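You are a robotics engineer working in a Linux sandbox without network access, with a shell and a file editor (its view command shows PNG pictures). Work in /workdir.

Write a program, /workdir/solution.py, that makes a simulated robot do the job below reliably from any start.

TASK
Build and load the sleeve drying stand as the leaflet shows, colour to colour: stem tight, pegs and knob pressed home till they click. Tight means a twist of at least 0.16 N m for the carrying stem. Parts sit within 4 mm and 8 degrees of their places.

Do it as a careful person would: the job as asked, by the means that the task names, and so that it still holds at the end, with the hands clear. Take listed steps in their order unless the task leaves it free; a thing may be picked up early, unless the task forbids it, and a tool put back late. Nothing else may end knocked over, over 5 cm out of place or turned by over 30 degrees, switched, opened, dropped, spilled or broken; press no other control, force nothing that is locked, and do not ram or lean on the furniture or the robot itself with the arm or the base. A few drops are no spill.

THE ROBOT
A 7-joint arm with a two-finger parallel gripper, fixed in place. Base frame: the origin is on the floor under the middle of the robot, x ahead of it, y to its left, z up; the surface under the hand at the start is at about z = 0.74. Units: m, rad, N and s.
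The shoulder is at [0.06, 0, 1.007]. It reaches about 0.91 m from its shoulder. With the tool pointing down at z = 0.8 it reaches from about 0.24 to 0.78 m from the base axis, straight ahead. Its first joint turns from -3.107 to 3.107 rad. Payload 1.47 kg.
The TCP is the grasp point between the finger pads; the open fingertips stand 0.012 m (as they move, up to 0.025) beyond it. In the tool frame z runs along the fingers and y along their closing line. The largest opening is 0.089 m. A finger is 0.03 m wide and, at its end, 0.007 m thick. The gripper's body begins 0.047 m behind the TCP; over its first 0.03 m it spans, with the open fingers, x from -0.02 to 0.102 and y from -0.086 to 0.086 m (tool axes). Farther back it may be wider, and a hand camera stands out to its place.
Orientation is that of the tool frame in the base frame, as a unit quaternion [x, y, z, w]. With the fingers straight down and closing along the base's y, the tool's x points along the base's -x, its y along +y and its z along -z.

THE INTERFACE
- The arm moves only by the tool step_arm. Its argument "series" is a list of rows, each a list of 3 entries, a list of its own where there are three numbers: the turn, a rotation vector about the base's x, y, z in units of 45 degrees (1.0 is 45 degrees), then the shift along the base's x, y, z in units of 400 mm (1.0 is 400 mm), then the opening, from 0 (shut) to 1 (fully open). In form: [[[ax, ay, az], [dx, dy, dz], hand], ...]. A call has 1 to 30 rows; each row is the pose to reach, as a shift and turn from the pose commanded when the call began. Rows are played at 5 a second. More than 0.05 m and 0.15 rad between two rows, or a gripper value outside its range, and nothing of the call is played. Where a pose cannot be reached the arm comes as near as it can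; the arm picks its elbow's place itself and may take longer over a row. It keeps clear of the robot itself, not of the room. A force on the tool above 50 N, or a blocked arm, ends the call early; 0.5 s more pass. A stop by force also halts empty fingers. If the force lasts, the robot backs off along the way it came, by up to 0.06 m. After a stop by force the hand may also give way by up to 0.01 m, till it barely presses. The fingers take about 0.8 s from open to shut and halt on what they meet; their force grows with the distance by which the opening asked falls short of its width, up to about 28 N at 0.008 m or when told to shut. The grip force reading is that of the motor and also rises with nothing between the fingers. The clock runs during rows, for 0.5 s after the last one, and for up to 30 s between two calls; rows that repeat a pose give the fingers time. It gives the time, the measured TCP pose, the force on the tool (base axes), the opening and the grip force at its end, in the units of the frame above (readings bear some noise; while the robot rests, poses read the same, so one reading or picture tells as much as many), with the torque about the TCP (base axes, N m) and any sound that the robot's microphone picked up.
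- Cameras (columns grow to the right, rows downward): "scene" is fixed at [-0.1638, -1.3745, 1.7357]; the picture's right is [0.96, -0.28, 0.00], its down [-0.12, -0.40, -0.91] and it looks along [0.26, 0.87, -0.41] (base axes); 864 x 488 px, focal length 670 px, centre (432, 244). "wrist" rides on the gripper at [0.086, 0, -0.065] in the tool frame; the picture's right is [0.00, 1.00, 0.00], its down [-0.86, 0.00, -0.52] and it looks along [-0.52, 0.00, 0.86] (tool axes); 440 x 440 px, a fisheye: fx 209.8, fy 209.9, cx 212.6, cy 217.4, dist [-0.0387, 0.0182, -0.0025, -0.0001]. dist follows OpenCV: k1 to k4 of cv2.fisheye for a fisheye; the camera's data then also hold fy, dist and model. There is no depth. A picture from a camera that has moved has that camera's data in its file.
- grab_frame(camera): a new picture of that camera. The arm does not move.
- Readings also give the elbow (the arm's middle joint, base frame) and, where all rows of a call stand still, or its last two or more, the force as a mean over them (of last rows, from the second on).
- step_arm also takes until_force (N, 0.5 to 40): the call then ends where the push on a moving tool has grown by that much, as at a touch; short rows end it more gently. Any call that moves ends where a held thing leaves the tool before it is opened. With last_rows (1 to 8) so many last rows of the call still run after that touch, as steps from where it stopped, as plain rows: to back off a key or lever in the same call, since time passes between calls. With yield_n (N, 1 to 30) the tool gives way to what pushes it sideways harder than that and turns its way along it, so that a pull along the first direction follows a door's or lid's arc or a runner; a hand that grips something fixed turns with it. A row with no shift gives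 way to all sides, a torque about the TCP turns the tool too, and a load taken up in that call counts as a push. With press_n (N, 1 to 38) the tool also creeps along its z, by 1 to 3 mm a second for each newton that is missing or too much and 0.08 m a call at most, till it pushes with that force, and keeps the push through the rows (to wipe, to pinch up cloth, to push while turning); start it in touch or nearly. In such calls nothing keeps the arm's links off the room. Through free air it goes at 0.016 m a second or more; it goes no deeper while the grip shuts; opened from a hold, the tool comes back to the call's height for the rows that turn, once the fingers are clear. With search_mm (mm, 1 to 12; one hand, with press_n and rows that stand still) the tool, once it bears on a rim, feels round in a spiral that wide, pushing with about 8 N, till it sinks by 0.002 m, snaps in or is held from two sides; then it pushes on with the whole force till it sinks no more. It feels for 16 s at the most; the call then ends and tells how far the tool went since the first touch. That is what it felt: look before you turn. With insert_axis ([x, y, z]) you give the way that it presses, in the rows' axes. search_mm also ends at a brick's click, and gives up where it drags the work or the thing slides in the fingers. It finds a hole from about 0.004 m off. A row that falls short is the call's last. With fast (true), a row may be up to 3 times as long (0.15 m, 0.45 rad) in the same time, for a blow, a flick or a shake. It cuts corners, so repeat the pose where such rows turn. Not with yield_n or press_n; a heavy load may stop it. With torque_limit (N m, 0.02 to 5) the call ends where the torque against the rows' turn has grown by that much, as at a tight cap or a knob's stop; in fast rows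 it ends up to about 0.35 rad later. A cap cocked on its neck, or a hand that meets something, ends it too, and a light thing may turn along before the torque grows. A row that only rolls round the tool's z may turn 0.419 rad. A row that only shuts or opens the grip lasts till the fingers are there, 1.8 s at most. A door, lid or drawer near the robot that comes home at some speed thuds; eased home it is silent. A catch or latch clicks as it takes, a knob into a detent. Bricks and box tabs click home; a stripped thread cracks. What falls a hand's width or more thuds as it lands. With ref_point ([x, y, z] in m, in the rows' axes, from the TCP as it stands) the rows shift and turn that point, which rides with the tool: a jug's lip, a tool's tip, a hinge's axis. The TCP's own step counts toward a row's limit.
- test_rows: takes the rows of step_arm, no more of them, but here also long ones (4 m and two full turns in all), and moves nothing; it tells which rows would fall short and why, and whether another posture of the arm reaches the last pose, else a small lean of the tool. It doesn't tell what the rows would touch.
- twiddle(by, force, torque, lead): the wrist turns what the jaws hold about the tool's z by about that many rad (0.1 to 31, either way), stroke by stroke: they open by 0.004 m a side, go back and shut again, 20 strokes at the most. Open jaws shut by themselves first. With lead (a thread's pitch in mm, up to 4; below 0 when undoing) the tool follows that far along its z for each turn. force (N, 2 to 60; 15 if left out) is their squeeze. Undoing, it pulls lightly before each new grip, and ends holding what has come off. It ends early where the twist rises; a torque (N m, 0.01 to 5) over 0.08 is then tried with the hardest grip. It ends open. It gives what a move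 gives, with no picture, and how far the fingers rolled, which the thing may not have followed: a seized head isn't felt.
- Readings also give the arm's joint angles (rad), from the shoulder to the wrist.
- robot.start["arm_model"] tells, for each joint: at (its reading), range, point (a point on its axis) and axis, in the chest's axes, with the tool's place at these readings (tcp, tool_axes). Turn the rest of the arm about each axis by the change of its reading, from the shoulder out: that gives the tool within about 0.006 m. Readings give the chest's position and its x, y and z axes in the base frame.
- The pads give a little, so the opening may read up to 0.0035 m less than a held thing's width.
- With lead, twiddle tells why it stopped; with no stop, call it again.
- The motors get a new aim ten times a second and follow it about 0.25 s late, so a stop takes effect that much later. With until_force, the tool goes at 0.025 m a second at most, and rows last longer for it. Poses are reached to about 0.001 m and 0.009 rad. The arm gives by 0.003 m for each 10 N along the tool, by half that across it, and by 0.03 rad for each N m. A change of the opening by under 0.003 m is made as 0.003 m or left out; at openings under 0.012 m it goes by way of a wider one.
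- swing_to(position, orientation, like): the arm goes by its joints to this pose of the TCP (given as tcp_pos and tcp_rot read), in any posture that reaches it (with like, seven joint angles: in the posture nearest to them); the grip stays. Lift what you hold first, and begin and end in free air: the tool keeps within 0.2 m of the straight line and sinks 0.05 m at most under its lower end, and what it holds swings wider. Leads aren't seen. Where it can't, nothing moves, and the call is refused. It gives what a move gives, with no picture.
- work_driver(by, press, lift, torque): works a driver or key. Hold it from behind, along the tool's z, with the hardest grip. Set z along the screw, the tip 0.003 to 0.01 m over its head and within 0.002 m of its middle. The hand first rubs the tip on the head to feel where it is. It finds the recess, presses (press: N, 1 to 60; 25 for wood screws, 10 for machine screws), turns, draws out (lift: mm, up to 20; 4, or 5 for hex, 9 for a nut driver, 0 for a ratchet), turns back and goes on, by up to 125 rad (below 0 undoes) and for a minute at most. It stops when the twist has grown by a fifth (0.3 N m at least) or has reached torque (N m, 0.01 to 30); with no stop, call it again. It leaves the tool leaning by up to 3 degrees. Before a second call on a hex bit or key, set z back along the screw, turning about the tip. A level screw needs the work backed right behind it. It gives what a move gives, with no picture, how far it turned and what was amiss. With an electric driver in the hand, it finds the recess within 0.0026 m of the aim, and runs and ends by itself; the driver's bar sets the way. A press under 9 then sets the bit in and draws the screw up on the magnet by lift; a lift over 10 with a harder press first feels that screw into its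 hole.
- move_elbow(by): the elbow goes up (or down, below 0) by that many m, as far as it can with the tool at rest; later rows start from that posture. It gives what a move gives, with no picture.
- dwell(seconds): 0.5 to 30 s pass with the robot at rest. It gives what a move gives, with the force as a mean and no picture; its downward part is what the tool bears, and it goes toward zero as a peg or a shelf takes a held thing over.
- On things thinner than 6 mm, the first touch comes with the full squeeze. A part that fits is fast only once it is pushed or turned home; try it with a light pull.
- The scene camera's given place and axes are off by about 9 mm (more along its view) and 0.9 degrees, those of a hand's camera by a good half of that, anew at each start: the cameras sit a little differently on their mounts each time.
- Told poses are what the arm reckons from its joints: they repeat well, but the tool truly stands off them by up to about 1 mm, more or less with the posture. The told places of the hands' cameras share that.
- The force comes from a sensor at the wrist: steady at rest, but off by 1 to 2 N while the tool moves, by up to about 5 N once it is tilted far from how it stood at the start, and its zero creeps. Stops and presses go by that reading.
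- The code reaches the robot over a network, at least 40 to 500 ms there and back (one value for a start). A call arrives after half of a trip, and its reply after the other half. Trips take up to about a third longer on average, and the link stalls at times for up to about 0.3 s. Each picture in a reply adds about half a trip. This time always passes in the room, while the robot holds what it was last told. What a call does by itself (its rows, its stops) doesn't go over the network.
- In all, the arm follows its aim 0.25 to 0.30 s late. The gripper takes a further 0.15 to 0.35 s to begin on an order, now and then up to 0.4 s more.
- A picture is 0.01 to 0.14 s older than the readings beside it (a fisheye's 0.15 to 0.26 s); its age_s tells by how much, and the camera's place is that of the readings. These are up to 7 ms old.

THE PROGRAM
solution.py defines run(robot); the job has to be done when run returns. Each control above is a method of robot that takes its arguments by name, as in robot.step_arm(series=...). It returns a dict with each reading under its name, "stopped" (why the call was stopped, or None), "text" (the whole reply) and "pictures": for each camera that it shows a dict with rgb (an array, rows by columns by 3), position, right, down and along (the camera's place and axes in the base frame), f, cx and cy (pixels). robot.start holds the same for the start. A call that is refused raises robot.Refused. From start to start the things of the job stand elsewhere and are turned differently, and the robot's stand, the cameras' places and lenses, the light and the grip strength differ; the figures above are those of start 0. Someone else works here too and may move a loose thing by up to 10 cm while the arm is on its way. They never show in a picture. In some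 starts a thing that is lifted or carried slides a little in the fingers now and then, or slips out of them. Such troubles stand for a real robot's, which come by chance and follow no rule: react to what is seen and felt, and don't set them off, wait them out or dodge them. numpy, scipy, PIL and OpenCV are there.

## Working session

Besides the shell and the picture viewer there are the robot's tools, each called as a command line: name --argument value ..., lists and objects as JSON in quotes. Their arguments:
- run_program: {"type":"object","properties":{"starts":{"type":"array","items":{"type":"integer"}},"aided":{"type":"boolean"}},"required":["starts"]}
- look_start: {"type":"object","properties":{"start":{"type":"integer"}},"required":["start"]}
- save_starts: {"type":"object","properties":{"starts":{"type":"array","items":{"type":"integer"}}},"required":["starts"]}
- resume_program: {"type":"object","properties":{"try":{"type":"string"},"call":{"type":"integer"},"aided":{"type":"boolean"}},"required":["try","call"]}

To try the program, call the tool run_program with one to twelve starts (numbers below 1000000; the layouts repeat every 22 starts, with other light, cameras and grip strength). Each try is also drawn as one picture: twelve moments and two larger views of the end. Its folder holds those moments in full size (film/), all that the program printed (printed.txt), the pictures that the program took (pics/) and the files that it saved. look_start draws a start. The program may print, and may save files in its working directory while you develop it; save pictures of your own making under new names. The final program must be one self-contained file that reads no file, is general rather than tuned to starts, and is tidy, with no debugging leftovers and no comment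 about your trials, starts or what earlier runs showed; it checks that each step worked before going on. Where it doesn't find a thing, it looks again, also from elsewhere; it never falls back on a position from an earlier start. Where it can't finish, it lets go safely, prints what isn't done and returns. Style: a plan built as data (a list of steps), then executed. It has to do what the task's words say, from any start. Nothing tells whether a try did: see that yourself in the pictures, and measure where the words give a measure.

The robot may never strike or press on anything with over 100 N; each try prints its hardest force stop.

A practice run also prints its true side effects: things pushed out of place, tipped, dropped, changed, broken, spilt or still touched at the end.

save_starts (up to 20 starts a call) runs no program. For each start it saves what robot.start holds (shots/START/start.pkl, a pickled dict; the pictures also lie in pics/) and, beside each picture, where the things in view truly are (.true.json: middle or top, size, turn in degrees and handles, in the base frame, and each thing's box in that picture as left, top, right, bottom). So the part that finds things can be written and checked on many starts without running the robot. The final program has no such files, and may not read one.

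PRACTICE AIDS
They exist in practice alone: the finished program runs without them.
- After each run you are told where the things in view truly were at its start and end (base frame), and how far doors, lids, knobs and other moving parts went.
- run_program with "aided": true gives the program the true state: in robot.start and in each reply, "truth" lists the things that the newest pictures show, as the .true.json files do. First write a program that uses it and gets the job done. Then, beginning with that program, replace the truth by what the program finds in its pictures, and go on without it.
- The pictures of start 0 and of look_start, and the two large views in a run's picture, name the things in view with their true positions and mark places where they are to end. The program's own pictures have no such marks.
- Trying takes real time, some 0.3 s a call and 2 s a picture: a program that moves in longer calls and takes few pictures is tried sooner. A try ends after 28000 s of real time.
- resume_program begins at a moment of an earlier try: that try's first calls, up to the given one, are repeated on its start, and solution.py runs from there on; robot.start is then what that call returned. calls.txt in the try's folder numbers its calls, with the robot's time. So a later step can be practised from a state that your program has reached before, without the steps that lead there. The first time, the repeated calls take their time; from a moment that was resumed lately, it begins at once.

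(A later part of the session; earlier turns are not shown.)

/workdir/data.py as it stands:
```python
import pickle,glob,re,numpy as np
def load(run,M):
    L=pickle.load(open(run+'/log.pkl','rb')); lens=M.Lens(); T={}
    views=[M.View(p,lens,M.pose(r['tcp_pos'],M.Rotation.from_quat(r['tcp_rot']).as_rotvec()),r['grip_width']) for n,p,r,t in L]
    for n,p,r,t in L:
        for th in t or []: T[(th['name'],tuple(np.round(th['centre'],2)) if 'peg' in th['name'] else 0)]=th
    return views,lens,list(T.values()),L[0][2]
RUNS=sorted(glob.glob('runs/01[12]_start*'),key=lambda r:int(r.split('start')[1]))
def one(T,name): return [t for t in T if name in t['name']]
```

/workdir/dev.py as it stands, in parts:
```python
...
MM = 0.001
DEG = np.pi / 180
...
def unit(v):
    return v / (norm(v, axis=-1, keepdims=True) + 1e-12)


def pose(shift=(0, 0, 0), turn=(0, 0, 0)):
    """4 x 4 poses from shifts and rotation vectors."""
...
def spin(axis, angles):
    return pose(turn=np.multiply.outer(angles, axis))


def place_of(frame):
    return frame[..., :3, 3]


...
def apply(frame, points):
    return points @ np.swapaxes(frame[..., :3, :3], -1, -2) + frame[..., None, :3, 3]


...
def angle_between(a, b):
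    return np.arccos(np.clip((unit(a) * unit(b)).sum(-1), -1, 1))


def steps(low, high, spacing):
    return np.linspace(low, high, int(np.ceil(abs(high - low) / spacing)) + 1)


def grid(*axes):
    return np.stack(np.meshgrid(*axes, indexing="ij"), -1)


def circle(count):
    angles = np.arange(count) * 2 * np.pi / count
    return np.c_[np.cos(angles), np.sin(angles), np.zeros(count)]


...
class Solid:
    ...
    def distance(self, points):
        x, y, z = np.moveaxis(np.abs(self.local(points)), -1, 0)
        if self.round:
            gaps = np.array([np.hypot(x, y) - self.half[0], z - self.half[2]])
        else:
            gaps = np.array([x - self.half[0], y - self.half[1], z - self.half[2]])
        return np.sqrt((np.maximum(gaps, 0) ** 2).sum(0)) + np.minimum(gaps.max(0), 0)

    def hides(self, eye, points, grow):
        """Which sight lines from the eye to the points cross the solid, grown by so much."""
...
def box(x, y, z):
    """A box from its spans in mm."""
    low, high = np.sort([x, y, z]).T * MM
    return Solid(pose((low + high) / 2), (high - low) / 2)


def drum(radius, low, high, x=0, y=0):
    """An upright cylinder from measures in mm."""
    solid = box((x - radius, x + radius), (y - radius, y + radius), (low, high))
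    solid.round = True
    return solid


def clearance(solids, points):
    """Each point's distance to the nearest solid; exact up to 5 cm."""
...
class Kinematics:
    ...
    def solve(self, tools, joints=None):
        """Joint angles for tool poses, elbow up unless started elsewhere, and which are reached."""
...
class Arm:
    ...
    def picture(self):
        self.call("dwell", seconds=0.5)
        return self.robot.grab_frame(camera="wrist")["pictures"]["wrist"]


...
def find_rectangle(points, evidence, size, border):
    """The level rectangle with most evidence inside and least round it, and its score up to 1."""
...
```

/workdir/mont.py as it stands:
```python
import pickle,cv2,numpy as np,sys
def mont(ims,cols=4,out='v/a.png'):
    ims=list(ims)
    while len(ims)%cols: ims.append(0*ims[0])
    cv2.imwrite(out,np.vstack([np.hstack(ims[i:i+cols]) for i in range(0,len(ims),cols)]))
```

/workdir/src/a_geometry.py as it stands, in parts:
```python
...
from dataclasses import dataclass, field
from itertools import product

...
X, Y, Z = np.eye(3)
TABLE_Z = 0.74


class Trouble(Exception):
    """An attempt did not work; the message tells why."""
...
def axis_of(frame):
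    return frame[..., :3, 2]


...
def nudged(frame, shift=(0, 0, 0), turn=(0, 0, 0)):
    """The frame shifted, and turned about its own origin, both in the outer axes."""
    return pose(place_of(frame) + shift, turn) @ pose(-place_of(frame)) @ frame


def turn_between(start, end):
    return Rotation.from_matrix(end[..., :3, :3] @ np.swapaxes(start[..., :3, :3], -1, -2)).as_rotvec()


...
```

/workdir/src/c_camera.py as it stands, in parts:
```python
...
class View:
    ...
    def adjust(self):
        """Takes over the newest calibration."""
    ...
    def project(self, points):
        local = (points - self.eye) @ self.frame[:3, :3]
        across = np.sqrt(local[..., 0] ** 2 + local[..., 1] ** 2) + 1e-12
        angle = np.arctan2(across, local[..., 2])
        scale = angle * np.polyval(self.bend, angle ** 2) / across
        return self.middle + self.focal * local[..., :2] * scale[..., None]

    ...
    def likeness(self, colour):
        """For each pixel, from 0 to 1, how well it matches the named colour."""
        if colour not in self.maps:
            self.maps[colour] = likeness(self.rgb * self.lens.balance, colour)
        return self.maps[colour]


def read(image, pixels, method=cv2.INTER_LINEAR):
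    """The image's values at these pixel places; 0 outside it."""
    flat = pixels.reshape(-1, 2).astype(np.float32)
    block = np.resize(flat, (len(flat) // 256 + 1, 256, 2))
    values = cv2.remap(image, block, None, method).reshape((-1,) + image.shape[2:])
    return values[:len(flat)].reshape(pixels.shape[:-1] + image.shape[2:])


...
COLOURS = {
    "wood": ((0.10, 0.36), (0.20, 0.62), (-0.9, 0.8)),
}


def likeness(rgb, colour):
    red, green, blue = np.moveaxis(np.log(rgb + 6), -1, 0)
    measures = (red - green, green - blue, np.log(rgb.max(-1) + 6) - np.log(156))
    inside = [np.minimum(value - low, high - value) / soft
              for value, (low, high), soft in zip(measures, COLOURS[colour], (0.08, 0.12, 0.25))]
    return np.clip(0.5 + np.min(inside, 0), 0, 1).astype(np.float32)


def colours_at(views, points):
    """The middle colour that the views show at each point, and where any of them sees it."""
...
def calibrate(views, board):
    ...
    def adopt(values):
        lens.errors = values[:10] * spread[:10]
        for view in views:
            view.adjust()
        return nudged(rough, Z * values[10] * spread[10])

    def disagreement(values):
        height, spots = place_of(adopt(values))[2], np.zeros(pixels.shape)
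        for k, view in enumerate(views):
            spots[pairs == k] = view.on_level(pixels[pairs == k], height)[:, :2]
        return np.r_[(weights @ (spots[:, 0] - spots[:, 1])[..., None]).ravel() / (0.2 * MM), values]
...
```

```bash
cd /workdir; cat > src/d_shapes.py <<'E'
# ------------------------------------------------------------------------------- shapes

def turned_edges(profile, x=0, y=0):
    """Edges of a turned shape, from (radius, height) corners in mm, counted up the outside.

    Each row is a point, the normals of the two faces that meet there, and whether the edge
    shows as a crease; otherwise it shows only as an outline.
    """
    corners = np.array(profile, float)
    runs = unit(np.diff(corners, axis=0))
    rows = []
    for (radius, height), before, after in zip(corners[1:], runs, runs[1:]):
        if before[0] * after[1] > before[1] * after[0]:
            out = circle(int(12 + radius))
            faces = [out * run[1] - Z * run[0] for run in (before, after)]
            rows.append(np.c_[(out * radius + [x, y, height]) * MM, faces[0], faces[1], np.ones(len(out))])
    return np.vstack(rows)


def square_edges(half_x, half_y, heights, outward=1, spacing=8):
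    """Edges of a rectangular wall, in the same form; heights holds (height, up or down)."""
    rows = []
    for (height, facing), side, (out, run) in product(heights, (1, -1), ((X, Y), (Y, X))):
        half = np.array([half_x, half_y, 0])
        points = side * out * half + np.outer(steps(4 - run @ half, run @ half - 4, spacing), run) + Z * height
        rows.append(np.c_[points * MM, np.tile(np.r_[side * outward * out, facing * Z, 1], (len(points), 1))])
    return np.vstack(rows)


def outline_only(edges):
    return edges * np.r_[np.ones(9), 0]


@dataclass
class Shape:
    """What the camera and the hand need to know of a thing. Its origin is the middle of its base."""
    solids: list
    edges: np.ndarray
    drums: tuple = ()       # (radius, from, to) in mm of the round walls on its axis

    def at(self, frame):
        return [solid.at(frame) for solid in self.solids]

    def skin(self, spacing=6 * MM):
        return np.vstack([solid.skin(spacing) for solid in self.solids])

    @property
    def middle(self):
        return Z * max(top for _, _, top in self.drums) * MM / 2

    def facing(self, eye):
        """Points on the edges that face an eye at this place, and the edges' directions."""
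        points, first, second, crease = np.split(self.edges, [3, 6, 9], axis=1)
        fronts = sum((((eye - points) * face).sum(1) > 0).astype(int) for face in (first, second))
        shown = (fronts == 1) | ((fronts == 2) & (crease[:, 0] > 0))
        found = [(points[shown], unit(np.cross(first, second))[shown])]
        for (radius, low, high), side in product(self.drums, (1, -1)):
            if high - low > 8 and norm(eye[:2]) > radius * MM:
                bearing = np.arctan2(eye[1], eye[0]) + side * np.arccos(radius * MM / norm(eye[:2]))
                line = (np.outer(steps(low + 3, high - 3, 5), Z) + spin(Z, bearing)[:3, 0] * radius) * MM
                found.append((line, np.tile(Z, (len(line), 1))))
        return map(np.vstack, zip(*found))


def turned_shape(profile, drums):
    return Shape([drum(*measures) for measures in drums], turned_edges(profile), drums)


SOCKETS = [(36, 58), (36, -58), (-36, 58), (-36, -58)]
PLATE_HOLES = [(7, x, y) for x, y in SOCKETS] + [(4.5, x, y) for x in (-44, -22, 22, 44) for y in (-26, 26)]

BOARD = Shape([box((-170, 170), (-400, 400), (-9, 0))], square_edges(170, 400, [(0, 1)], spacing=20))
FOOT = Shape(
    [box((-72, 72), (-100, 100), (0, 16)), drum(4, 16, 54)] + [drum(11.5, 16, 22, *at) for at in SOCKETS],
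    np.vstack([square_edges(72, 100, [(16, 1), (0, -1)]), square_edges(69, 97, [(16, 1)], outward=-1)]
              + [turned_edges([(11.5, 9), (11.5, 22), (6.3, 22), (6.3, 9)], *at) for at in SOCKETS]))
PLATE = Shape(
    [box((-56, 56), (-84, 84), (0, 4)), drum(14, 4, 20)],
    np.vstack([outline_only(square_edges(56, 84, [(4, 1), (0, -1)])),
               turned_edges([(14, 4), (14, 20), (5, 20), (5, 4)])]
              + [outline_only(turned_edges([(r + 1, 4), (r, 4), (r, 0), (r + 1, 0)], x, y))
                 for r, x, y in PLATE_HOLES]),
    ((14, 4, 20),))
STEM = turned_shape([(0, 0), (9, 0), (9, 75), (13.3, 75), (13.3, 99), (4, 99), (4, 110), (0, 110)],
                    ((9, 0, 75), (13.3, 75, 99), (4, 99, 110)))
KNOB = turned_shape([(0, 0), (10.5, 0), (10.5, 16), (18, 16), (18, 25.6), (13, 31), (0, 31)],
                    ((10.5, 0, 16), (18, 16, 25.6), (13.5, 25.6, 31)))
PEG = turned_shape([(0, 0), (6, 0), (6, 115), (0, 115)], ((6, 0, 115),))
COLLAR = turned_shape([(7, 5), (7, 0), (19, 0), (19, 10), (7, 10), (7, 5)], ((19, 0, 10),))
SLEEVE = turned_shape([(7.2, 9), (7.2, 0), (17.8, 0), (20, 2.2), (20, 97.8), (17.8, 100), (7.2, 100), (7.2, 9)],
                      ((20, 0, 100),))


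# ------------------------------------------------------------------------------- measuring

def in_sight(view, points, solids, grow):
    seen = read(view.free, view.project(points)) > 0.9
    for solid in solids:
        seen &= ~solid.hides(view.eye, points, grow)
    return seen


def edge_hits(view, shape, frame, blockers, reach):
    """Looks across the shape's edges for those in the picture.

    Gives the edge points in the shape's frame, the pixels found, the edges' normals in the
    picture, and for which points an edge was found.
    """
    local, runs = shape.facing(apply(inv(frame), view.eye[None])[0])
    points = apply(frame, local)
    seen = in_sight(view, points, shape.at(frame), -0.8 * MM) & in_sight(view, points, blockers, -0.5 * MM)
    local, points, runs = local[seen], points[seen], runs[seen] @ frame[:3, :3].T
    pixels = view.project(points)
    along = unit(view.project(points + 0.1 * MM * runs) - pixels)
    normals = along[:, ::-1] * [1, -1]
    offsets = np.arange(-reach - 1, reach + 1.01, 0.5)
    across = pixels[:, None] + offsets[:, None] * normals[:, None]
    colours = np.sqrt(sum(read(view.rgb, across + k * along[:, None]) for k in (-1, 0, 1)) / 3 + 4)
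    change = norm(colours[:, 2:] - colours[:, :-2], axis=2)
    left, centre, right = change[:, :-2], change[:, 1:-1], change[:, 2:]
    peaks = (centre >= left) & (centre > right) & (centre > 0.3)
    merit = peaks * np.sqrt(centre) * np.exp(-0.5 * (offsets[2:-2] / reach) ** 2)
    best = (np.arange(len(merit)), merit.argmax(1))
    fraction = (left - right)[best] / np.minimum((left + right - 2 * centre)[best], -1e-9) / 4
    return local, pixels + (offsets[2:-2][best[1]] + fraction)[:, None] * normals, normals, peaks[best]


def fit(views, shape, frame, leeway, blockers=(), reaches=(4, 3, 2, 1.5, 1.5), axes=np.eye(3)):
    """Moves the shape till its edges lie on those in the pictures.

    Leeway is how far it may well be off, in mm and degrees along and round the given axes.
    Returns the frame, the share of the edges in sight that agree, and their number.
    """
    leeway = np.multiply(leeway, [MM] * 3 + [DEG] * 3)
    pivot = apply(frame, (shape.middle if shape.drums else 0 * Z)[None])[0]

    def moved(values):
        change = values * leeway
        return pose(pivot + change[..., :3] @ axes.T, change[..., 3:] @ axes.T) @ pose(-pivot) @ frame

    values, trials = np.zeros(6), np.vstack([np.zeros(6), 1e-3 * np.eye(6)])
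    for reach in reaches:
        misses, total = [], 0
        for view in views:
            local, pixels, normals, found = edge_hits(view, shape, moved(values), blockers, reach)
            misses.append(((view.project(apply(moved(values + trials), local)) - pixels) * normals).sum(2)[:, found])
            total += len(found)
        misses = np.hstack(misses)
        rates, change = (misses[1:] - misses[0]) / 1e-3, np.zeros(6)
        for _ in range(5):
            left = misses[0] + change @ rates
            weights = 1 / (1 + (left / (0.25 * reach)) ** 2) / (0.3 ** 2 * (1 + total / len(views) / 30))
            change = -np.linalg.solve((rates * weights) @ rates.T + np.eye(6), (rates * weights) @ misses[0] + values)
        values = values + change
    return moved(values), (np.abs(misses[0] + change @ rates) < 0.8).sum() / (total + 3), total


def nearest(views, point, count):
    """The closest views that have the point in their free field."""
    seeing = [view for view in views if read(view.free, view.project(point[None]))[0] > 0.9]
    return sorted(seeing, key=lambda view: norm(view.eye - point))[:count]


def outline_score(views, shape, colour, middles, axes, blockers=(), depth=3 * MM):
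    """From 0 to 1 for each pose of a turned shape: its colour just inside the outline, not outside."""
    rings = np.array([(radius, z) for radius, *ends in shape.drums for z in ends]) * MM - [0, shape.middle[2]]
    walls = np.array([(radius, z) for radius, low, high in shape.drums if high - low > 20
                      for z in np.linspace(low, high, (high - low) // 20 + 2)[1:-1]]).reshape(-1, 2)
    walls = np.tile(walls * MM - [0, shape.middle[2]], (2, 1))
    ways = np.vstack([circle(10), np.repeat([Y, -Y], len(walls) // 2, axis=0)])
    total, weight = 0, 1e-9
    for view in views:
        sight = unit(middles - view.eye)
        side = unit(np.cross(axes, sight))
        out = ways[:, :1] * np.cross(sight, side)[:, None] + ways[:, 1:2] * side[:, None]
        rise = (out * axes[:, None]).sum(-1, keepdims=True)
        rims = rings[(np.sqrt(np.abs(1 - rise ** 2)) * rings[:, 0] + rise * rings[:, 1]).argmax(-1)]
        rims[:, 10:] = walls
        edge = middles[:, None] + rims[..., :1] * unit(out - rise * axes[:, None]) + rims[..., 1:] * axes[:, None]
        inner, outer = view.project(edge - depth * out), view.project(edge + depth * out)
        seen = np.minimum(read(view.free, inner), read(view.free, outer))
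        for solid in blockers:
            seen *= ~solid.hides(view.eye, edge - depth * out, 0)
        differs = 1 - read(view.likeness(colour), outer)
        if colour in GREYS:
            contrast = np.abs(np.log((read(view.rgb, inner) + 6) / (read(view.rgb, outer) + 6))).max(-1)
            differs = np.maximum(differs, np.minimum(contrast / 0.2, 1))
        total += (seen * read(view.likeness(colour), inner) * differs).mean(1)
        weight += seen.mean(1)
    return total / np.maximum(weight, 0.4 * len(views))


def frame_along(shape, middle, axis):
    return pose(middle, unit(np.cross(Z, axis) + 1e-9) * angle_between(Z, axis)) @ pose(-shape.middle)


def climb(views, shape, colour, middle, axis, blockers, random):
    """Improves a rough pose by random trials; returns its frame and outline score."""
    count, size = 150, norm([shape.middle[2], shape.drums[0][0] * MM])
    middles, axes = middle[None], axis[None]
    for spread in np.array([7, 5, 4, 3, 2, 1.3]) * MM:
        parents = random.integers(len(middles), size=count)
        middles = np.vstack([middles, middles[parents] + random.normal(0, spread * 0.7, (count, 3))])
        axes = np.vstack([axes, unit(axes[parents] + random.normal(0, spread / size, (count, 3)))])
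        scores = outline_score(views, shape, colour, middles, axes, blockers, min(3 * MM, 1 * MM + spread))
        best = np.argsort(-scores)[:8]
        middles, axes = middles[best], axes[best]
    return frame_along(shape, middles[0], axes[0]), scores.max()


def sightings(views, shape, colour, low, high, blockers, limit):
    """Poses, with their scores, at which a turned shape of this colour may be within a box."""
    random = np.random.default_rng(0)
    spacing = np.clip(0.4 * max(shape.drums)[0], 4, 8) * MM
    cells = grid(*(steps(a, b, spacing) for a, b in zip(low, high))).reshape(-1, 3)
    votes, seen = np.zeros((2, len(cells)), np.float32)
    for view, part in product(views, range(0, len(cells), 50000)):
        part = slice(part, part + 50000)
        at = view.project(cells[part])
        weight = read(view.free, at) * (norm(cells[part] - view.eye, axis=1) < 0.55)
        votes[part] += weight * read(view.hint(colour), at)
        seen[part] += weight
    votes /= np.maximum(seen, 2) + 0.3
    cells, votes = cells[votes > 0.3], votes[votes > 0.3]
    ways = np.vstack([Z, -Z, circle(24), unit(random.normal(size=(40, 3)))])
    for _ in range(limit):
        if not len(cells):
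            return
        peak = cells[votes.argmax()]
        near = norm(cells - peak, axis=1) < max(shape.middle[2], 0.02) + 0.008
        chance = votes[near].astype(float) ** 6
        middles = cells[near][random.choice(near.sum(), 1500, p=chance / chance.sum())]
        axes = np.vstack([np.tile(Z, (500, 1)), ways[random.integers(len(ways), size=1000)]])
        chosen = nearest(views, peak, 6) or views
        best = outline_score(chosen, shape, colour, middles, axes).argmax()
        around = [solid for solid in blockers if solid.distance(peak) < 0.12]
        frame, score = climb(chosen, shape, colour, middles[best], axes[best], around, random)
        yield frame, score
        left = (norm(cells - peak, axis=1) > 0.02) & (clearance(shape.at(frame), cells) > 0.01)
        cells, votes = cells[left], votes[left]


E
python3 - <<'E'
s=open('/workdir/src/c_camera.py').read()
s=s.replace('''    "wood": ((0.10, 0.36), (0.20, 0.62), (-0.9, 0.8)),
}
''','''    "wood": ((0.10, 0.36), (0.20, 0.62), (-0.9, 0.8)),
    "yellow": ((-0.02, 0.36), (0.62, 9), (-1.2, 9)),
    "green": ((-0.6, -0.03), (0.12, 0.7), (-1.2, 9)),
    "blue": ((-0.9, -0.13), (-0.7, -0.04), (-1.2, 9)),
    "pink": ((0.15, 0.85), (-0.4, 0.09), (-1.2, 9)),
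    "red": ((0.55, 9), (-0.02, 0.5), (-1.5, 9)),
    "pale": ((-0.06, 0.14), (-0.05, 0.28), (-0.4, 9)),
    "dark": ((-0.3, 0.12), (-0.3, 0.18), (-9, -0.35)),
    "steel": ((-0.2, 0.4), (-0.2, 0.7), (-9, 9)),
}
GREYS = ("pale", "steel")
''')
s=s.replace('''        return self.maps[colour]
''','''        return self.maps[colour]

    def hint(self, colour):
        """The likeness; for greys, only where it stands out from its surroundings."""
        if colour not in GREYS:
            return self.likeness(colour)
        around = cv2.medianBlur(self.picture["rgb"], 41).astype(np.float32)
        contrast = np.abs(np.log((self.rgb + 6) / (around + 6))).max(-1)
        return self.likeness(colour) * np.clip(contrast / 0.12 - 0.6, 0, 1)
''')
open('/workdir/src/c_camera.py','w').write(s)
s=open('/workdir/src/d_shapes.py').read()
s=s.replace('''    for view, part in product(views, range(0, len(cells), 50000)):
        part = slice(part, part + 50000)
        at = view.project(cells[part])
        weight = read(view.free, at) * (norm(cells[part] - view.eye, axis=1) < 0.55)
        votes[part] += weight * read(view.hint(colour), at)
        seen[part] += weight
''','''    for view in views:
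        hint = view.hint(colour)
        for part in (slice(first, first + 50000) for first in range(0, len(cells), 50000)):
            at = view.project(cells[part])
            weight = read(view.free, at) * (norm(cells[part] - view.eye, axis=1) < 0.55)
            votes[part] += weight * read(hint, at)
            seen[part] += weight
''')
open('/workdir/src/d_shapes.py','w').write(s)
E
cat src/[a-d]_*.py > dev.py
cat >> data.py <<'E'
def calibrated(run,M):
    V,lens,T,st=load(run,M); lens.errors,lens.balance,B=pickle.load(open('cal.pkl','rb'))[run]
    for v in V: v.adjust()
    return V,T,B,st
E
cat > t_col.py <<'E'
import dev as M
from dev import *
from data import *
np.set_printoptions(suppress=True,linewidth=200,precision=2)
S={}
for r in RUNS:
    V,T,B,st=calibrated(r,M)
    for t in T:
        if t.get('tilt',1)>0 or not any(k in t['name'] for k in('sleeve','collar','knob','peg','plate','stem')): continue
        c=np.array(t['centre']); n=t['name'].split()[0] if 'drying' not in t['name'] else 'peg'
        pts=c+(np.outer([-.035,-.02,0,.02],Z) if t['size'][2]>0.05 else circle(6)*(0.013 if 'collar' in t['name'] else 0.035 if 'plate' in t['name'] else 0.008)+Z*(0.004 if 'plate' not in t['name'] else -.006))
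        for v in nearest(V,c,6):
            if t['size'][2]>0.05 and angle_between(v.eye-c,Z)<0.45: continue
            rgb=read(v.rgb,v.project(pts))*v.lens.balance; l=np.log(rgb+6)
            S.setdefault(n,{}).setdefault(r,[]).append(np.c_[l[:,0]-l[:,1],l[:,1]-l[:,2],l.max(1)-np.log(156)])
    for n,pts in (('board',grid([-.12,-.08],[-.1,0,.1],[0])),('table',grid([-.1,0,.1],[-.46,.46],[-.009]))):
        pts=pts.reshape(-1,3)+place_of(B)
        for v in V:
            at=v.project(pts); ok=read(v.free,at)>.9; l=np.log(read(v.rgb,at)[ok]*v.lens.balance+6)
            S.setdefault(n,{}).setdefault(r,[]).append(np.c_[l[:,0]-l[:,1],l[:,1]-l[:,2],l.max(1)-np.log(156)])
for n,d in S.items():
    A=np.vstack([np.vstack(x) for x in d.values()]); med=np.array([np.median(np.vstack(x),0) for x in d.values()])
    print('%-8s'%n,*[np.percentile(A[:,k],[3,10,50,90,97]) for k in range(3)],'med',med.min(0),med.max(0))
E
python3 t_col.py
```

```text
drain    [-0.06 -0.04  0.02  0.09  0.17] [-0.03 -0.01  0.04  0.12  0.32] [-1.35 -1.19 -0.96 -0.56 -0.23] med [-0.04 -0.02 -1.1 ] [ 0.08  0.11 -0.75]
pink     [0.36 0.38 0.42 0.49 0.53] [-0.07 -0.06 -0.02  0.02  0.03] [-0.06  0.09  0.45  0.54  0.56] med [ 0.4  -0.06  0.28] [0.45 0.03 0.52]
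yellow   [0.14 0.17 0.2  0.26 0.27] [0.53 0.68 0.92 1.26 1.46] [-0.03  0.1   0.43  0.54  0.56] med [0.18 0.67 0.31] [0.22 1.2  0.52]
green    [-0.16 -0.14 -0.1  -0.05 -0.03] [0.23 0.26 0.35 0.5  0.58] [-0.58 -0.48 -0.05  0.24  0.3 ] med [-0.14  0.29 -0.38] [-0.06  0.44  0.22]
carrying [0.11 0.19 0.27 0.31 0.32] [0.14 0.25 0.51 0.66 0.79] [-0.55 -0.49 -0.39 -0.29 -0.22] med [ 0.23  0.44 -0.44] [ 0.29  0.69 -0.32]
red      [0.61 0.7  1.03 1.23 1.28] [0.07 0.1  0.23 0.39 0.46] [-0.02  0.1   0.24  0.36  0.4 ] med [0.94 0.18 0.2 ] [1.16 0.31 0.35]
peg      [0.06 0.07 0.1  0.14 0.15] [0.04 0.06 0.15 0.21 0.25] [-0.22 -0.09  0.15  0.44  0.53] med [0.08 0.05 0.09] [0.12 0.18 0.47]
board    [0.21 0.22 0.25 0.35 0.83] [0.08 0.28 0.37 0.43 0.52] [-0.26 -0.1   0.07  0.18  0.29] med [0.24 0.35 0.03] [0.26 0.39 0.12]
table    [0.01 0.02 0.04 0.07 0.3 ] [-0.01  0.02  0.05  0.09  0.16] [-0.21  0.04  0.2   0.35  0.43] med [0.02 0.02 0.14] [0.05 0.09 0.25]
blue     [-0.29 -0.28 -0.23 -0.14 -0.08] [-0.2  -0.19 -0.15 -0.09 -0.05] [-0.44 -0.23  0.19  0.35  0.39] med [-0.27 -0.2   0.06] [-0.18 -0.09  0.35]
```

```bash
cd /workdir; python3 - <<'E'
import re
s=open('/workdir/src/c_camera.py').read()
a=s.index('    "yellow": (('); b=s.index('}\nGREYS')
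s=s[:a]+'''    "yellow": ((0.03, 0.38), (0.57, 9), (-1.2, 9)),
    "green": ((-0.6, 0.02), (0.15, 0.85), (-1.2, 9)),
    "blue": ((-0.9, -0.05), (-0.7, -0.01), (-1.2, 9)),
    "pink": ((0.24, 0.75), (-0.4, 0.13), (-1.2, 9)),
    "red": ((0.58, 9), (0.0, 0.65), (-1.5, 9)),
    "pale": ((-0.03, 0.19), (-0.04, 0.28), (-0.45, 9)),
    "dark": ((-0.3, 0.2), (-0.3, 0.28), (-9, -0.2)),
    "steel": ((-0.2, 0.4), (-0.2, 0.9), (-9, -0.12)),
'''+s[b:]
open('/workdir/src/c_camera.py','w').write(s)
E
cat src/[a-d]_*.py > dev.py
cat > t_leaf.py <<'E'
import dev as M,time
from dev import *
from data import *
from mont import mont
np.set_printoptions(suppress=True,linewidth=200,precision=3)
ims=[]
for r in RUNS:
    V,T,B,st=calibrated(r,M); t=time.time()
    random=np.random.default_rng(0)
    sheet=grid([0],steps(-0.2,0.2,0.01),steps(0.01,0.2,0.01)).reshape(-1,3)
    views=nearest(V,place_of(B)+[0.26,0,0.06],7)
    inks=[]
    for v in views:
        g=v.rgb.min(2); paper=cv2.morphologyEx(g,cv2.MORPH_CLOSE,np.ones((45,45)))
        inks.append(cv2.GaussianBlur(np.clip(1-g/(paper+1),0,0.6)*(paper*v.lens.balance[2]>140),(0,0),1.0))
    def frames(P): return pose(place_of(B)*[1,1,0]+np.c_[P[:,0],P[:,1],np.full(len(P),place_of(B)[2]-0.009)],np.outer(P[:,2],Z))@spin(Y,P[:,3])
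    def score(P):
        pts=apply(frames(P),sheet); at=[v.project(pts) for v in views]
        w=np.array([read(v.free,a) for v,a in zip(views,at)]); x=np.array([read(i,a) for i,a in zip(inks,at)])
        mean=(w*x).sum(0)/(w.sum(0)+0.5); dev=(w*abs(x-mean)).sum(0)/(w.sum(0)+0.5)
        return (mean-2*dev).mean(1)
    mid=np.array([0.24,0,0,0.6]); sp=np.array([0.05,0.08,0.1,0.06]); P=mid[None]
    for k in range(9):
        n=500 if k==0 else 120
        P=np.vstack([P,P[random.integers(len(P),size=n)]+random.normal(size=(n,4))*sp*0.65**k]); s=score(P); o=np.argsort(-s)[:8]; P=P[o]
    st_=one(T,'stem')[0]['centre']; f=np.array(st_)+[-.085,.34,0]
    F=frames(P)[0]
    print(r[5:],(place_of(F)-f)[:2]*1000,P[0,2:]/DEG,s.max().round(3),[(np.array(t['centre'])-f)[:2]*1000 for t in one(T,'leaflet')],[t['yaw'] for t in one(T,'leaflet')],'%.1fs'%(time.time()-t))
    if len(ims)<4:
        pts=apply(F,grid([0],steps(-0.26,0.26,0.001),steps(0.35,-0.03,0.001))[0]).swapaxes(0,1)
        ims.append(np.uint8(colours_at(views,pts)[0].clip(0,255))[...,::-1])
mont(ims,2)
E
python3 t_leaf.py
```

```text
011_start0 [204.823  44.284] [ 0.686 29.912] 0.098 [] [] 0.5s
012_start1 [182.229 -63.658] [-2.704 29.437] 0.108 [array([281., -71.])] [-93.0] 0.4s
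012_start3 [203.109 -17.366] [ 2.399 29.795] 0.099 [] [] 0.5s
011_start4 [173.831 -13.597] [ 0.945 29.387] 0.059 [] [] 0.5s
012_start6 [209.246  -8.901] [-4.649 29.563] 0.117 [] [] 0.5s
012_start9 [199.001  19.153] [-1.912 29.489] 0.085 [array([295.,  -5.])] [-92.0] 0.4s
011_start11 [225.318 -57.925] [ 2.724 29.86 ] 0.089 [] [] 0.4s
012_start12 [216.265  21.551] [-7.444 29.805] 0.107 [array([310., -20.])] [-97.0] 0.5s
012_start15 [230.426 -57.816] [ 1.429 29.12 ] 0.106 [] [] 0.5s
011_start16 [169.992 -72.738] [-1.289 29.583] 0.117 [array([268., -76.])] [-91.0] 0.5s
012_start19 [215.517  -9.531] [ 1.66  29.204] 0.088 [] [] 0.5s
012_start20 [224.451  16.555] [-1.945 30.261] 0.103 [] [] 0.5s
```

View /workdir/v/a.png

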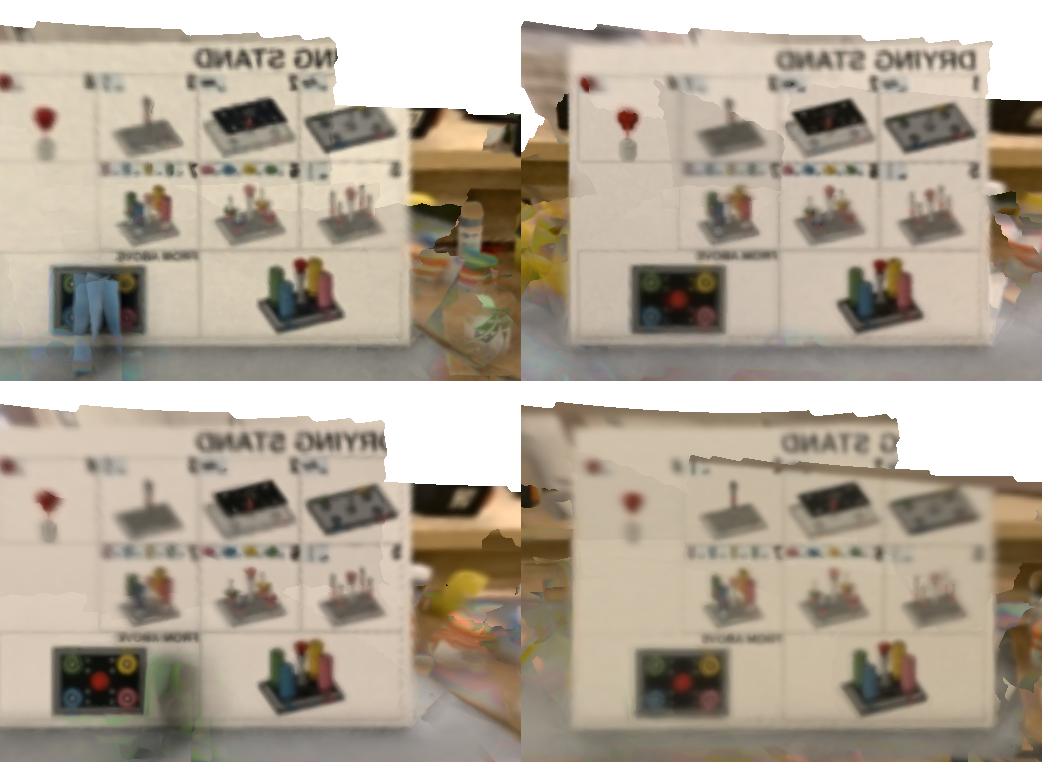

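```bash
cd /workdir; cat > src/e_world.py <<'E'
# ------------------------------------------------------------------------------- the things on the table

@dataclass(eq=False)
class Kind:
    """A kind of part. Measures are in mm; seat, rest and entry are heights of its base over the foot's."""
    name: str
    shape: Shape
    width: float        # across the grip
    zone: tuple         # the stretch of its axis where it is gripped
    seat: float         # when it is home
    rest: float         # when it is put on, before it is screwed or pressed
    entry: float        # where it begins to engage
    slide: float = 0    # how far above its rest it may be let go
    either_end: bool = False


KINDS = {kind.name: kind for kind in (
    Kind("plate", PLATE, 28, (4, 20), seat=22, rest=22, entry=54),
    Kind("stem", STEM, 27, (75, 99), seat=42, rest=47, entry=54),
    Kind("knob", KNOB, 36, (16, 25.6), seat=142, rest=143, entry=152),
    Kind("peg", PEG, 12, (0, 115), seat=8, rest=9, entry=26, either_end=True),
    Kind("collar", COLLAR, 38, (0, 10), seat=26.5, rest=26.5, entry=123, slide=50, either_end=True),
    Kind("sleeve", SLEEVE, 40, (3, 97), seat=36.5, rest=36.5, entry=123, slide=35, either_end=True),
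)}
MARK_COLOURS = ("yellow", "green", "pink", "blue")


@dataclass(eq=False)
class Part:
    kind: Kind
    colour: str
    frame: np.ndarray = None    # None while it is not known where it is
    last_seen: np.ndarray = None
    mounted: bool = False

    @property
    def name(self):
        return f"{self.colour} {self.kind.name}" if self.colour in MARK_COLOURS else self.kind.name

    @property
    def shape(self):
        return self.kind.shape

    @property
    def middle(self):
        return apply(self.frame, self.shape.middle[None])[0]


def find_leaflet(views, board):
    """Solids round the leaning leaflet: its plane is the one on which the views agree about the print."""
    random = np.random.default_rng(0)
    views = nearest(views, apply(board, np.array([[0.26, 0, 0.06]]))[0], 7)
    prints = []
    for view in views:
        light = (view.rgb * view.lens.balance).min(2)
        paper = cv2.morphologyEx(light, cv2.MORPH_CLOSE, np.ones((45, 45)))
        prints.append(cv2.GaussianBlur(np.clip(1 - light / (paper + 1), 0, 0.6) * (paper > 140), (0, 0), 1))

    def planes(guesses):
        x, y, yaw, lean = guesses.T
        return board @ pose(np.c_[x, y, 0 * x - 0.009], np.outer(yaw, Z)) @ spin(Y, lean)

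    sheet = grid([0], steps(-0.2, 0.2, 0.01), steps(0.01, 0.2, 0.01)).reshape(-1, 3)
    guesses = np.array([[0.24, 0, 0, 32 * DEG]])
    for turn in range(10):
        count = 150 if turn else 500
        changes = random.normal(size=(count, 4)) * [0.05, 0.08, 0.1, 0.05] * 0.7 ** turn
        guesses = np.vstack([guesses, guesses[random.integers(len(guesses), size=count)] + changes])
        pixels = [view.project(apply(planes(guesses), sheet)) for view in views]
        seen = np.array([read(view.free, at) for view, at in zip(views, pixels)])
        ink = np.array([read(image, at) for image, at in zip(prints, pixels)])
        seen /= seen.sum(0) + 0.5
        mean = (seen * ink).sum(0)
        guesses = guesses[np.argsort((2 * (seen * np.abs(ink - mean)).sum(0) - mean).mean(1))[:8]]
    plane, across = planes(guesses)[0], np.arange(-0.4, 0.4, 0.005)
    colours, seen = colours_at(views, apply(plane, grid([0], across, steps(0.01, 0.15, 0.005))[0]))
    light = np.percentile(colours.min(2) * seen, 40, axis=1)
    sides = np.r_[-np.ones(4), np.ones(4), np.zeros(76), np.ones(4), -np.ones(4)]
    plane = plane @ pose(Y * across[np.convolve(light, sides, "valid").argmax() + len(sides) // 2])
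    return [box((0, 90), (-215, 215), (0, 310)).at(plane)]


class World:
    """Where everything is believed to be."""

    def __init__(self):
        self.board = self.foot = None
        self.fixtures = [box((100, 1200), (-900, 900), (600, TABLE_Z / MM + 150))]
        self.sockets = {}
        self.parts = [Part(KINDS[kind], colour) for kind, colours in (
            ("plate", ["dark"]), ("sleeve", MARK_COLOURS), ("collar", MARK_COLOURS), ("knob", ["red"]),
            ("peg", ["pale"] * 4), ("stem", ["steel"])) for colour in colours]

    def solids(self, *without):
        things = [part.shape.at(part.frame) for part in self.parts if part.frame is not None and part not in without]
        return sum(things, self.fixtures + ([] if self.foot is None else FOOT.at(self.foot)))

    def learn_fixtures(self, views, board):
        self.board = fit(views, BOARD, board, (15, 15, 0, 0, 0, 3), reaches=(12, 8, 4, 2, 1.5))[0]
        table = box((-600, 800), (-900, 900), (-100, -9))
        self.fixtures = [table.at(self.board)] + BOARD.at(self.board) + find_leaflet(views, self.board)

    def bench(self, spacing, height):
        """A level grid over the board and the table round it."""
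        x, y, z = place_of(self.board)
        return grid(steps(x - 0.23, x + 0.33, spacing), steps(y - 0.55, y + 0.55, spacing), [z + height])[:, :, 0]

    def find_foot(self, views):
        points = self.bench(0.004, 0.008)
        colours, seen = colours_at(views, points)
        on_board = BOARD.at(self.board)[0].distance(points) < 0.01
        rough, _ = find_rectangle(points, (0.5 - likeness(colours, "wood")) * seen * on_board, (0.144, 0.2), 0.02)
        self.foot, agreement, _ = fit(nearest(views, place_of(rough), 8), FOOT, nudged(rough, -0.008 * Z),
                                      (5, 5, 0.5, 0, 0, 3), reaches=(6, 4, 3, 2, 1.5, 1.5))
        if agreement < 0.45:
            self.foot = None
            raise Trouble("the stand's foot was not found")

    def read_marks(self, views):
        """Which socket belongs to which colour, by the marks on the foot's rim."""
        spots = np.array([[(np.sign(x) * 70.5, y + along, 16) for along in range(-12, 13, 3)] for x, y in SOCKETS])
        colours, _ = colours_at(nearest(views, place_of(self.foot), 6), apply(self.foot, spots * MM))
        match = np.array([likeness(colours, colour).mean(1) for colour in MARK_COLOURS])
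        order = max(permutations(range(4)), key=lambda order: match[range(4), order].sum())
        if np.sort(match[range(4), order])[1] < 0.3:
            raise Trouble("the colour marks on the foot could not be read")
        self.sockets = {colour: SOCKETS[k] for colour, k in zip(MARK_COLOURS, order)}

    def judge(self, part, views, frame, leeway, reaches=(3, 2, 1.5, 1.5)):
        """Fits the part from a rough pose; returns the frame, and from 0 to 1 how sure that is."""
        middle = apply(frame, part.shape.middle[None])[0]
        views = nearest(views, middle, 6)
        if not views:
            return frame, 0
        blockers = [solid for solid in self.solids(part) if solid.distance(middle) < 0.15]
        frame, agreement, _ = fit(views, part.shape, frame, leeway, blockers, reaches)
        if part.shape is PLATE:
            return frame, agreement
        middles = apply(frame, part.shape.middle[None])
        outline = outline_score(views, part.shape, part.colour, middles, axis_of(frame)[None], blockers[2:], 2 * MM)
        return frame, np.sqrt(agreement * outline[0])

    def plate_sightings(self, views):
        for height in (0.004, 0.026):
            points = self.bench(0.004, height)
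            colours, seen = colours_at(views, points)
            rough, score = find_rectangle(points, (likeness(colours, "dark") - 0.5) * seen, (0.112, 0.168), 0.015)
            yield fit(nearest(views, place_of(rough), 6), PLATE, nudged(rough, -0.004 * Z),
                      (6, 6, 5, 4, 4, 4), reaches=(10, 8, 6, 4))[0], score

    def search(self, part, views, around=None, reach=1.0):
        """Looks for the part in these views, within reach of a place if one is given."""
        corners = self.bench(2, 0)
        low, high = corners[0, 0] - 0.004 * Z, corners[-1, -1] + 0.09 * Z
        if around is not None:
            low, high = np.maximum(low, around - reach), np.minimum(high, around + reach)
        others = self.solids(part)
        if part.shape is PLATE:
            found = self.plate_sightings(views)
        else:
            found = sightings(views, part.shape, part.colour, low, high, others, limit=8)
        best = (None, 0.5)
        for frame, score in found:
            if score > 0.3:
                frame, sure = self.judge(part, views, frame, (3, 3, 3, 5, 5, 5))
                gap = clearance(others, apply(frame, part.shape.skin())).min()
                if DEBUG: print('   cand',part.name,apply(frame,part.shape.middle[None])[0].round(3),'%.2f %.2f gap %.1f'%(score,sure,gap/MM))
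                if -6 * MM < gap < 6 * MM and sure > best[1]:
                    best = (frame, sure)
            if best[1] > 0.75:
                break
        part.frame = best[0]
        part.sure = best[1]
        return part.frame is not None


E
python3 - <<'E'
s=open('/workdir/src/a_geometry.py').read()
s=s.replace("from itertools import product","from itertools import permutations, product")
s=s.replace("TABLE_Z = 0.74\n","TABLE_Z = 0.74\nDEBUG = False\n")
open('/workdir/src/a_geometry.py','w').write(s)
s=open('/workdir/src/d_shapes.py').read()
s=s.replace('''    cells, votes = cells[votes > 0.3], votes[votes > 0.3]
''','''    cells, votes = cells[votes > 0.3], votes[votes > 0.3]
    if len(cells):
        vacant = clearance(blockers, cells) > 2 * MM
        cells, votes = cells[vacant], votes[vacant]
''')
s=s.replace("around = [solid for solid in blockers if solid.distance(peak) < 0.12]","around = [solid for solid in blockers[2:] if solid.distance(peak) < 0.12]")
open('/workdir/src/d_shapes.py','w').write(s)
E
cat src/[a-e]_*.py > dev.py
cat > t_det.py <<'E'
import dev as M,time,sys
from dev import *
from data import *
np.set_printoptions(suppress=True,linewidth=200,precision=3)
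sel=sys.argv[1:]; M.DEBUG='-v' in sel; sel=[s for s in sel if s!='-v']
for r in RUNS:
    if sel and r.split('start')[1] not in sel: continue
    V,T,B,st=calibrated(r,M); t=time.time(); W=World(); V=V[1:]
    W.learn_fixtures(V,B); W.find_foot(V); W.read_marks(V)
    f=np.array(one(T,'stem')[0]['centre'])+[-.085,.34,0]; f[2]=0.749
    print(r[5:],'board',((place_of(W.board)-f)*1000).round(1),'foot',((place_of(W.foot)-f)*1000).round(1),(turn_between(np.eye(4),W.foot)[2]/DEG).round(2),'leaf y %.0f'%((W.fixtures[2].frame[1,3]-f[1])*1000),list(W.sockets.values())==SOCKETS,'%.1fs'%(time.time()-t))
    out=[]
    for p in W.parts:
        ok=W.search(p,V)
        if not ok: out.append(p.name+' MISSING'); continue
        c=[x for x in T if p.kind.name in x['name'] and (p.colour not in MARK_COLOURS or p.colour in x['name'])]
        c=min(c,key=lambda x:norm(x['centre']-p.middle)); e=(p.middle-c['centre'])*1000; tilt=np.degrees(np.arccos(abs(axis_of(p.frame)[2]) if p.kind.either_end else axis_of(p.frame)[2]))
        bad=abs(e).max()>1.6 or abs(tilt-c['tilt'])>2.5 or p.sure<0.7
        out.append('%s %.2f'%(p.name[:2]+p.kind.name[0],p.sure)+(' !%s %.0f/%d'%(e.round(1),tilt,c['tilt']) if bad else ''))
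    print('    ',', '.join(out),'%.0fs'%(time.time()-t))
    pickle.dump(W,open('v/world_%s.pkl'%r.split('start')[1],'wb'))
E
export OMP_NUM_THREADS=1; (python3 t_det.py 0 1 3 4 6 9 > v/o1.txt 2>&1 & python3 t_det.py 11 12 15 16 19 20 > v/o2.txt 2>&1; wait); cat v/o1.txt v/o2.txt
```

```text
011_start0 board [-29.6   0.    0.4] foot [ 0.2 -0.1  0.4] 0.01 leaf y -13 True 1.1s
     plp 0.81, yes 0.63 ![-0.5  0.2 -0.7] 1/0, grs 0.73, pis 0.72, bls 0.67 ![1.2 0.1 0.3] 52/50, yec 0.86, grc 0.81, pic 0.84, blc 0.72, knk 0.77, pep 0.75 ![265.4 -81.4 -55.9] 90/0, pep 0.53 ![  41.8 -265.3  -36.1] 87/0, peg MISSING, peg MISSING, sts 0.55 ![ 15.5 582.1 -56.4] 85/0 19s
012_start1 board [-29.6   0.5   0.1] foot [0.2 0.5 0. ] 0.06 leaf y -69 True 1.0s
     plp 0.76, yes 0.55 ![ 0.5  0.2 -1.3] 0/0, grs 0.62 ![-0.4  0.  -0.4] 1/0, pis 0.71, bls 0.64 ![ 0.5  0.4 -0.5] 0/0, yec 0.55 ![ 0.1  0.5 -0.9] 3/0, grc 0.76 ![ 0.2 -0.2 -1. ] 20/16, pic 0.79, blc 0.83, knk 0.57 ![-0.7 -0.1  1.6] 22/0, pep 0.79, peg MISSING, peg MISSING, peg MISSING, sts 0.51 ![-38.3 641.5 -55.4] 88/0 18s
012_start3 board [-29.2   0.1   0.1] foot [ 0.1 -0.2 -0.2] -0.04 leaf y -69 True 1.0s
     plp 0.80, yes 0.57 ![-0.1 -0.  -0.8] 0/0, green sleeve MISSING, pis 0.76, bls 0.63 ![ 0.4 -0.2 -0.1] 0/0, yec 0.75, green collar MISSING, pic 0.84, blc 0.79, knk 0.72, pep 0.79, pep 0.82, peg MISSING, peg MISSING, sts 0.75 16s
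011_start4 board [-27.7   0.5   0.4] foot [ 0.3 -0.2  0.1] -0.17 leaf y -7 True 1.0s
     plp 0.71, yes 0.52 ![ 0.3  0.7 -1.6] 0/0, grs 0.61 ![0.6 0.5 0.3] 0/0, pink sleeve MISSING, blue sleeve MISSING, yellow collar MISSING, grc 0.52 ![-1.3  0.  -2.4] 29/26, pic 0.62 ![ 0.4  0.2 -0.9] 1/0, blc 0.56 ![ 0.3  0.3 -0.4] 1/0, knk 0.56 ![-2.1 -0.6  0. ] 29/0, pep 0.52 ![  41.5 -265.6  -35.3] 85/0, pep 0.57 ![ 68.8 -76.6 -37.3] 89/0, peg MISSING, peg MISSING, sts 0.64 ![ 38.8 557.  -54.2] 94/0 22s
012_start6 board [-28.7   0.3   0.9] foot [-0.1  0.5  0.6] -0.03 leaf y -68 True 1.1s
     plp 0.84, yes 0.59 ![-0.2  0.3 -0.3] 0/0, grs 0.68 ![-0.1  0.2  0.6] 0/0, pis 0.68 ![-0.2  0.  -0.5] 90/90, bls 0.65 ![0.3 0.3 0.3] 1/0, yec 0.62 ![-0.1  0.6  0.1] 3/0, grc 0.73 ![0.2 0.1 0.4] 7/0, pic 0.76, blc 0.75 ![0.4 0.4 0.5] 3/0, knk 0.71, pep 0.80, pep 0.80, pep 0.60 ![ 65.  -76.9 -36.7] 90/0, peg MISSING, sts 0.57 ![-27.  625.4 -53.5] 89/0 20s
012_start9 board [-29.7   0.4   0.7] foot [-0.2  0.1  0.5] -0.05 leaf y -4 True 1.1s
     plp 0.77, yes 0.62 ![ 0.1  0.  -0.3] 0/0, grs 0.65 ![-0.7  0.2  0.2] 0/0, pis 0.70 ![ 0.3 -0.1 -0.7] 0/0, bls 0.63 ![ 0.4  0.  -0.2] 47/47, yec 0.73, grc 0.78, pic 0.72, blc 0.64 ![ 0.8  0.2 -0.3] 3/0, knk 0.75, pep 0.77, pep 0.77, pep 0.67 ![ 121.6 -130.6  -38.8] 90/0, peg MISSING, sts 0.51 ![ 29.6 571.6 -57.6] 91/0 22s
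011_start11 board [-30.8  -0.6   0.6] foot [-0.3 -0.1  0.2] -0.02 leaf y -53 True 1.2s
     plp 0.71, yellow sleeve MISSING, grs 0.62 ![ 0.1  0.2 -0.7] 0/0, pis 0.69 ![-0.1  0.1 -0.8] 0/0, bls 0.56 ![-0.9  0.   0.1] 0/0, yec 0.64 ![ 0.1  0.2 -0.6] 1/0, grc 0.60 ![-0.8  0.7 -1.7] 27/26, pic 0.67 ![ 0.2  0.2 -0.9] 1/0, blc 0.62 ![ 0.1  0.3 -0.9] 2/0, knk 0.73, peg MISSING, peg MISSING, peg MISSING, peg MISSING, sts 0.65 ![ 17.9 532.8 -58.4] 90/0 21s
012_start12 board [-30.9   0.7   0.6] foot [-0.5 -0.3  0.5] -0.03 leaf y -19 True 1.0s
     plp 0.80, yes 0.68 ![-0.5 -0.  -0.7] 0/0, grs 0.69 ![-0.7  0.1  0.1] 1/0, pis 0.71, bls 0.63 ![-0.4 -0.1 -0.6] 0/0, yec 0.60 ![-0.7 -0.4 -0.3] 2/0, grc 0.72 ![ 0.5 -0.7 -2.2] 23/18, pic 0.67 ![-0.1  0.5 -1.2] 8/0, blc 0.86, knk 0.78, pep 0.82, pep 0.66 ![289.6 -37.7 -55.3] 89/0, pep 0.78 ![ 279.6 -121.6  -55.5] 90/0, pep 0.51 ![258.4 -55.5 -24.3] 58/0, stem MISSING 19s
012_start15 board [-29.9  -0.    0.6] foot [-0.  -0.1  0.3] 0.07 leaf y -34 True 1.0s
     plp 0.75, yes 0.62 ![ 0.1 -0.2 -0.7] 0/0, grs 0.61 ![-0.2 -0.1 -0.2] 0/0, pis 0.76, bls 0.58 ![ 0.3 -0.2  0.2] 5/5, yec 0.87, grc 0.90, pic 0.76, blc 0.80, knk 0.57 ![1.7 0.5 3.2] 110/0, pep 0.82, pep 0.82, pep 0.83, peg MISSING, sts 0.79 18s
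011_start16 board [-29.4   1.    1.1] foot [-0.2  0.6  0.8] 0.01 leaf y -74 True 1.0s
     plp 0.79, yellow sleeve MISSING, green sleeve MISSING, pis 0.77, bls 0.63 ![-0.7 -0.1  0.9] 90/90, yec 0.55 ![-0.9  0.9 -2. ] 19/0, green collar MISSING, pic 0.75, blc 0.68 ![0.2 1.  0.6] 4/0, knk 0.67 ![-0.1  0.5  1.3] 1/0, peg MISSING, peg MISSING, peg MISSING, peg MISSING, sts 0.51 ![-11.7 548.7 -56. ] 90/0 20s
012_start19 board [-28.9   0.1   0.6] foot [ 0.3 -0.1  0.4] 0.01 leaf y -45 True 1.1s
     plp 0.78, yes 0.63 ![ 0.3 -0.2 -0.6] 0/0, grs 0.66 ![0.4 0.  0. ] 0/0, pis 0.67 ![ 0.2 -0.3 -0.2] 0/0, bls 0.66 ![1.6 0.  0.8] 56/54, yec 0.84, grc 0.70 ![ 1.1 -0.3  0.3] 4/0, pic 0.83, blc 0.70 ![ 0.7 -0.1  0.5] 4/0, knk 0.51 ![-1.5  2.5  3.6] 70/0, pep 0.79, peg MISSING, peg MISSING, peg MISSING, sts 0.75 21s
012_start20 board [-29.2   0.4   0.4] foot [-0.2  0.4  0.1] 0.04 leaf y 279 True 1.2s
     plp 0.79, yes 0.61 ![-0.   0.5 -0.8] 0/0, grs 0.71, pis 0.72, bls 0.68 ![0.1 0.8 0. ] 60/60, yec 0.83, grc 0.78 ![-0.3  0.1 -1.4] 22/19, pic 0.85, blc 0.76, knk 0.59 ![-0.1  1.3  2.3] 8/0, pep 0.79, pep 0.79, pep 0.62 ![288.8 -63.6 -56.2] 88/0, pep 0.55 ![288.  -91.1 -56.3] 90/0, sts 0.60 ![187.9 194.  -21.5] 53/0 21s
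```

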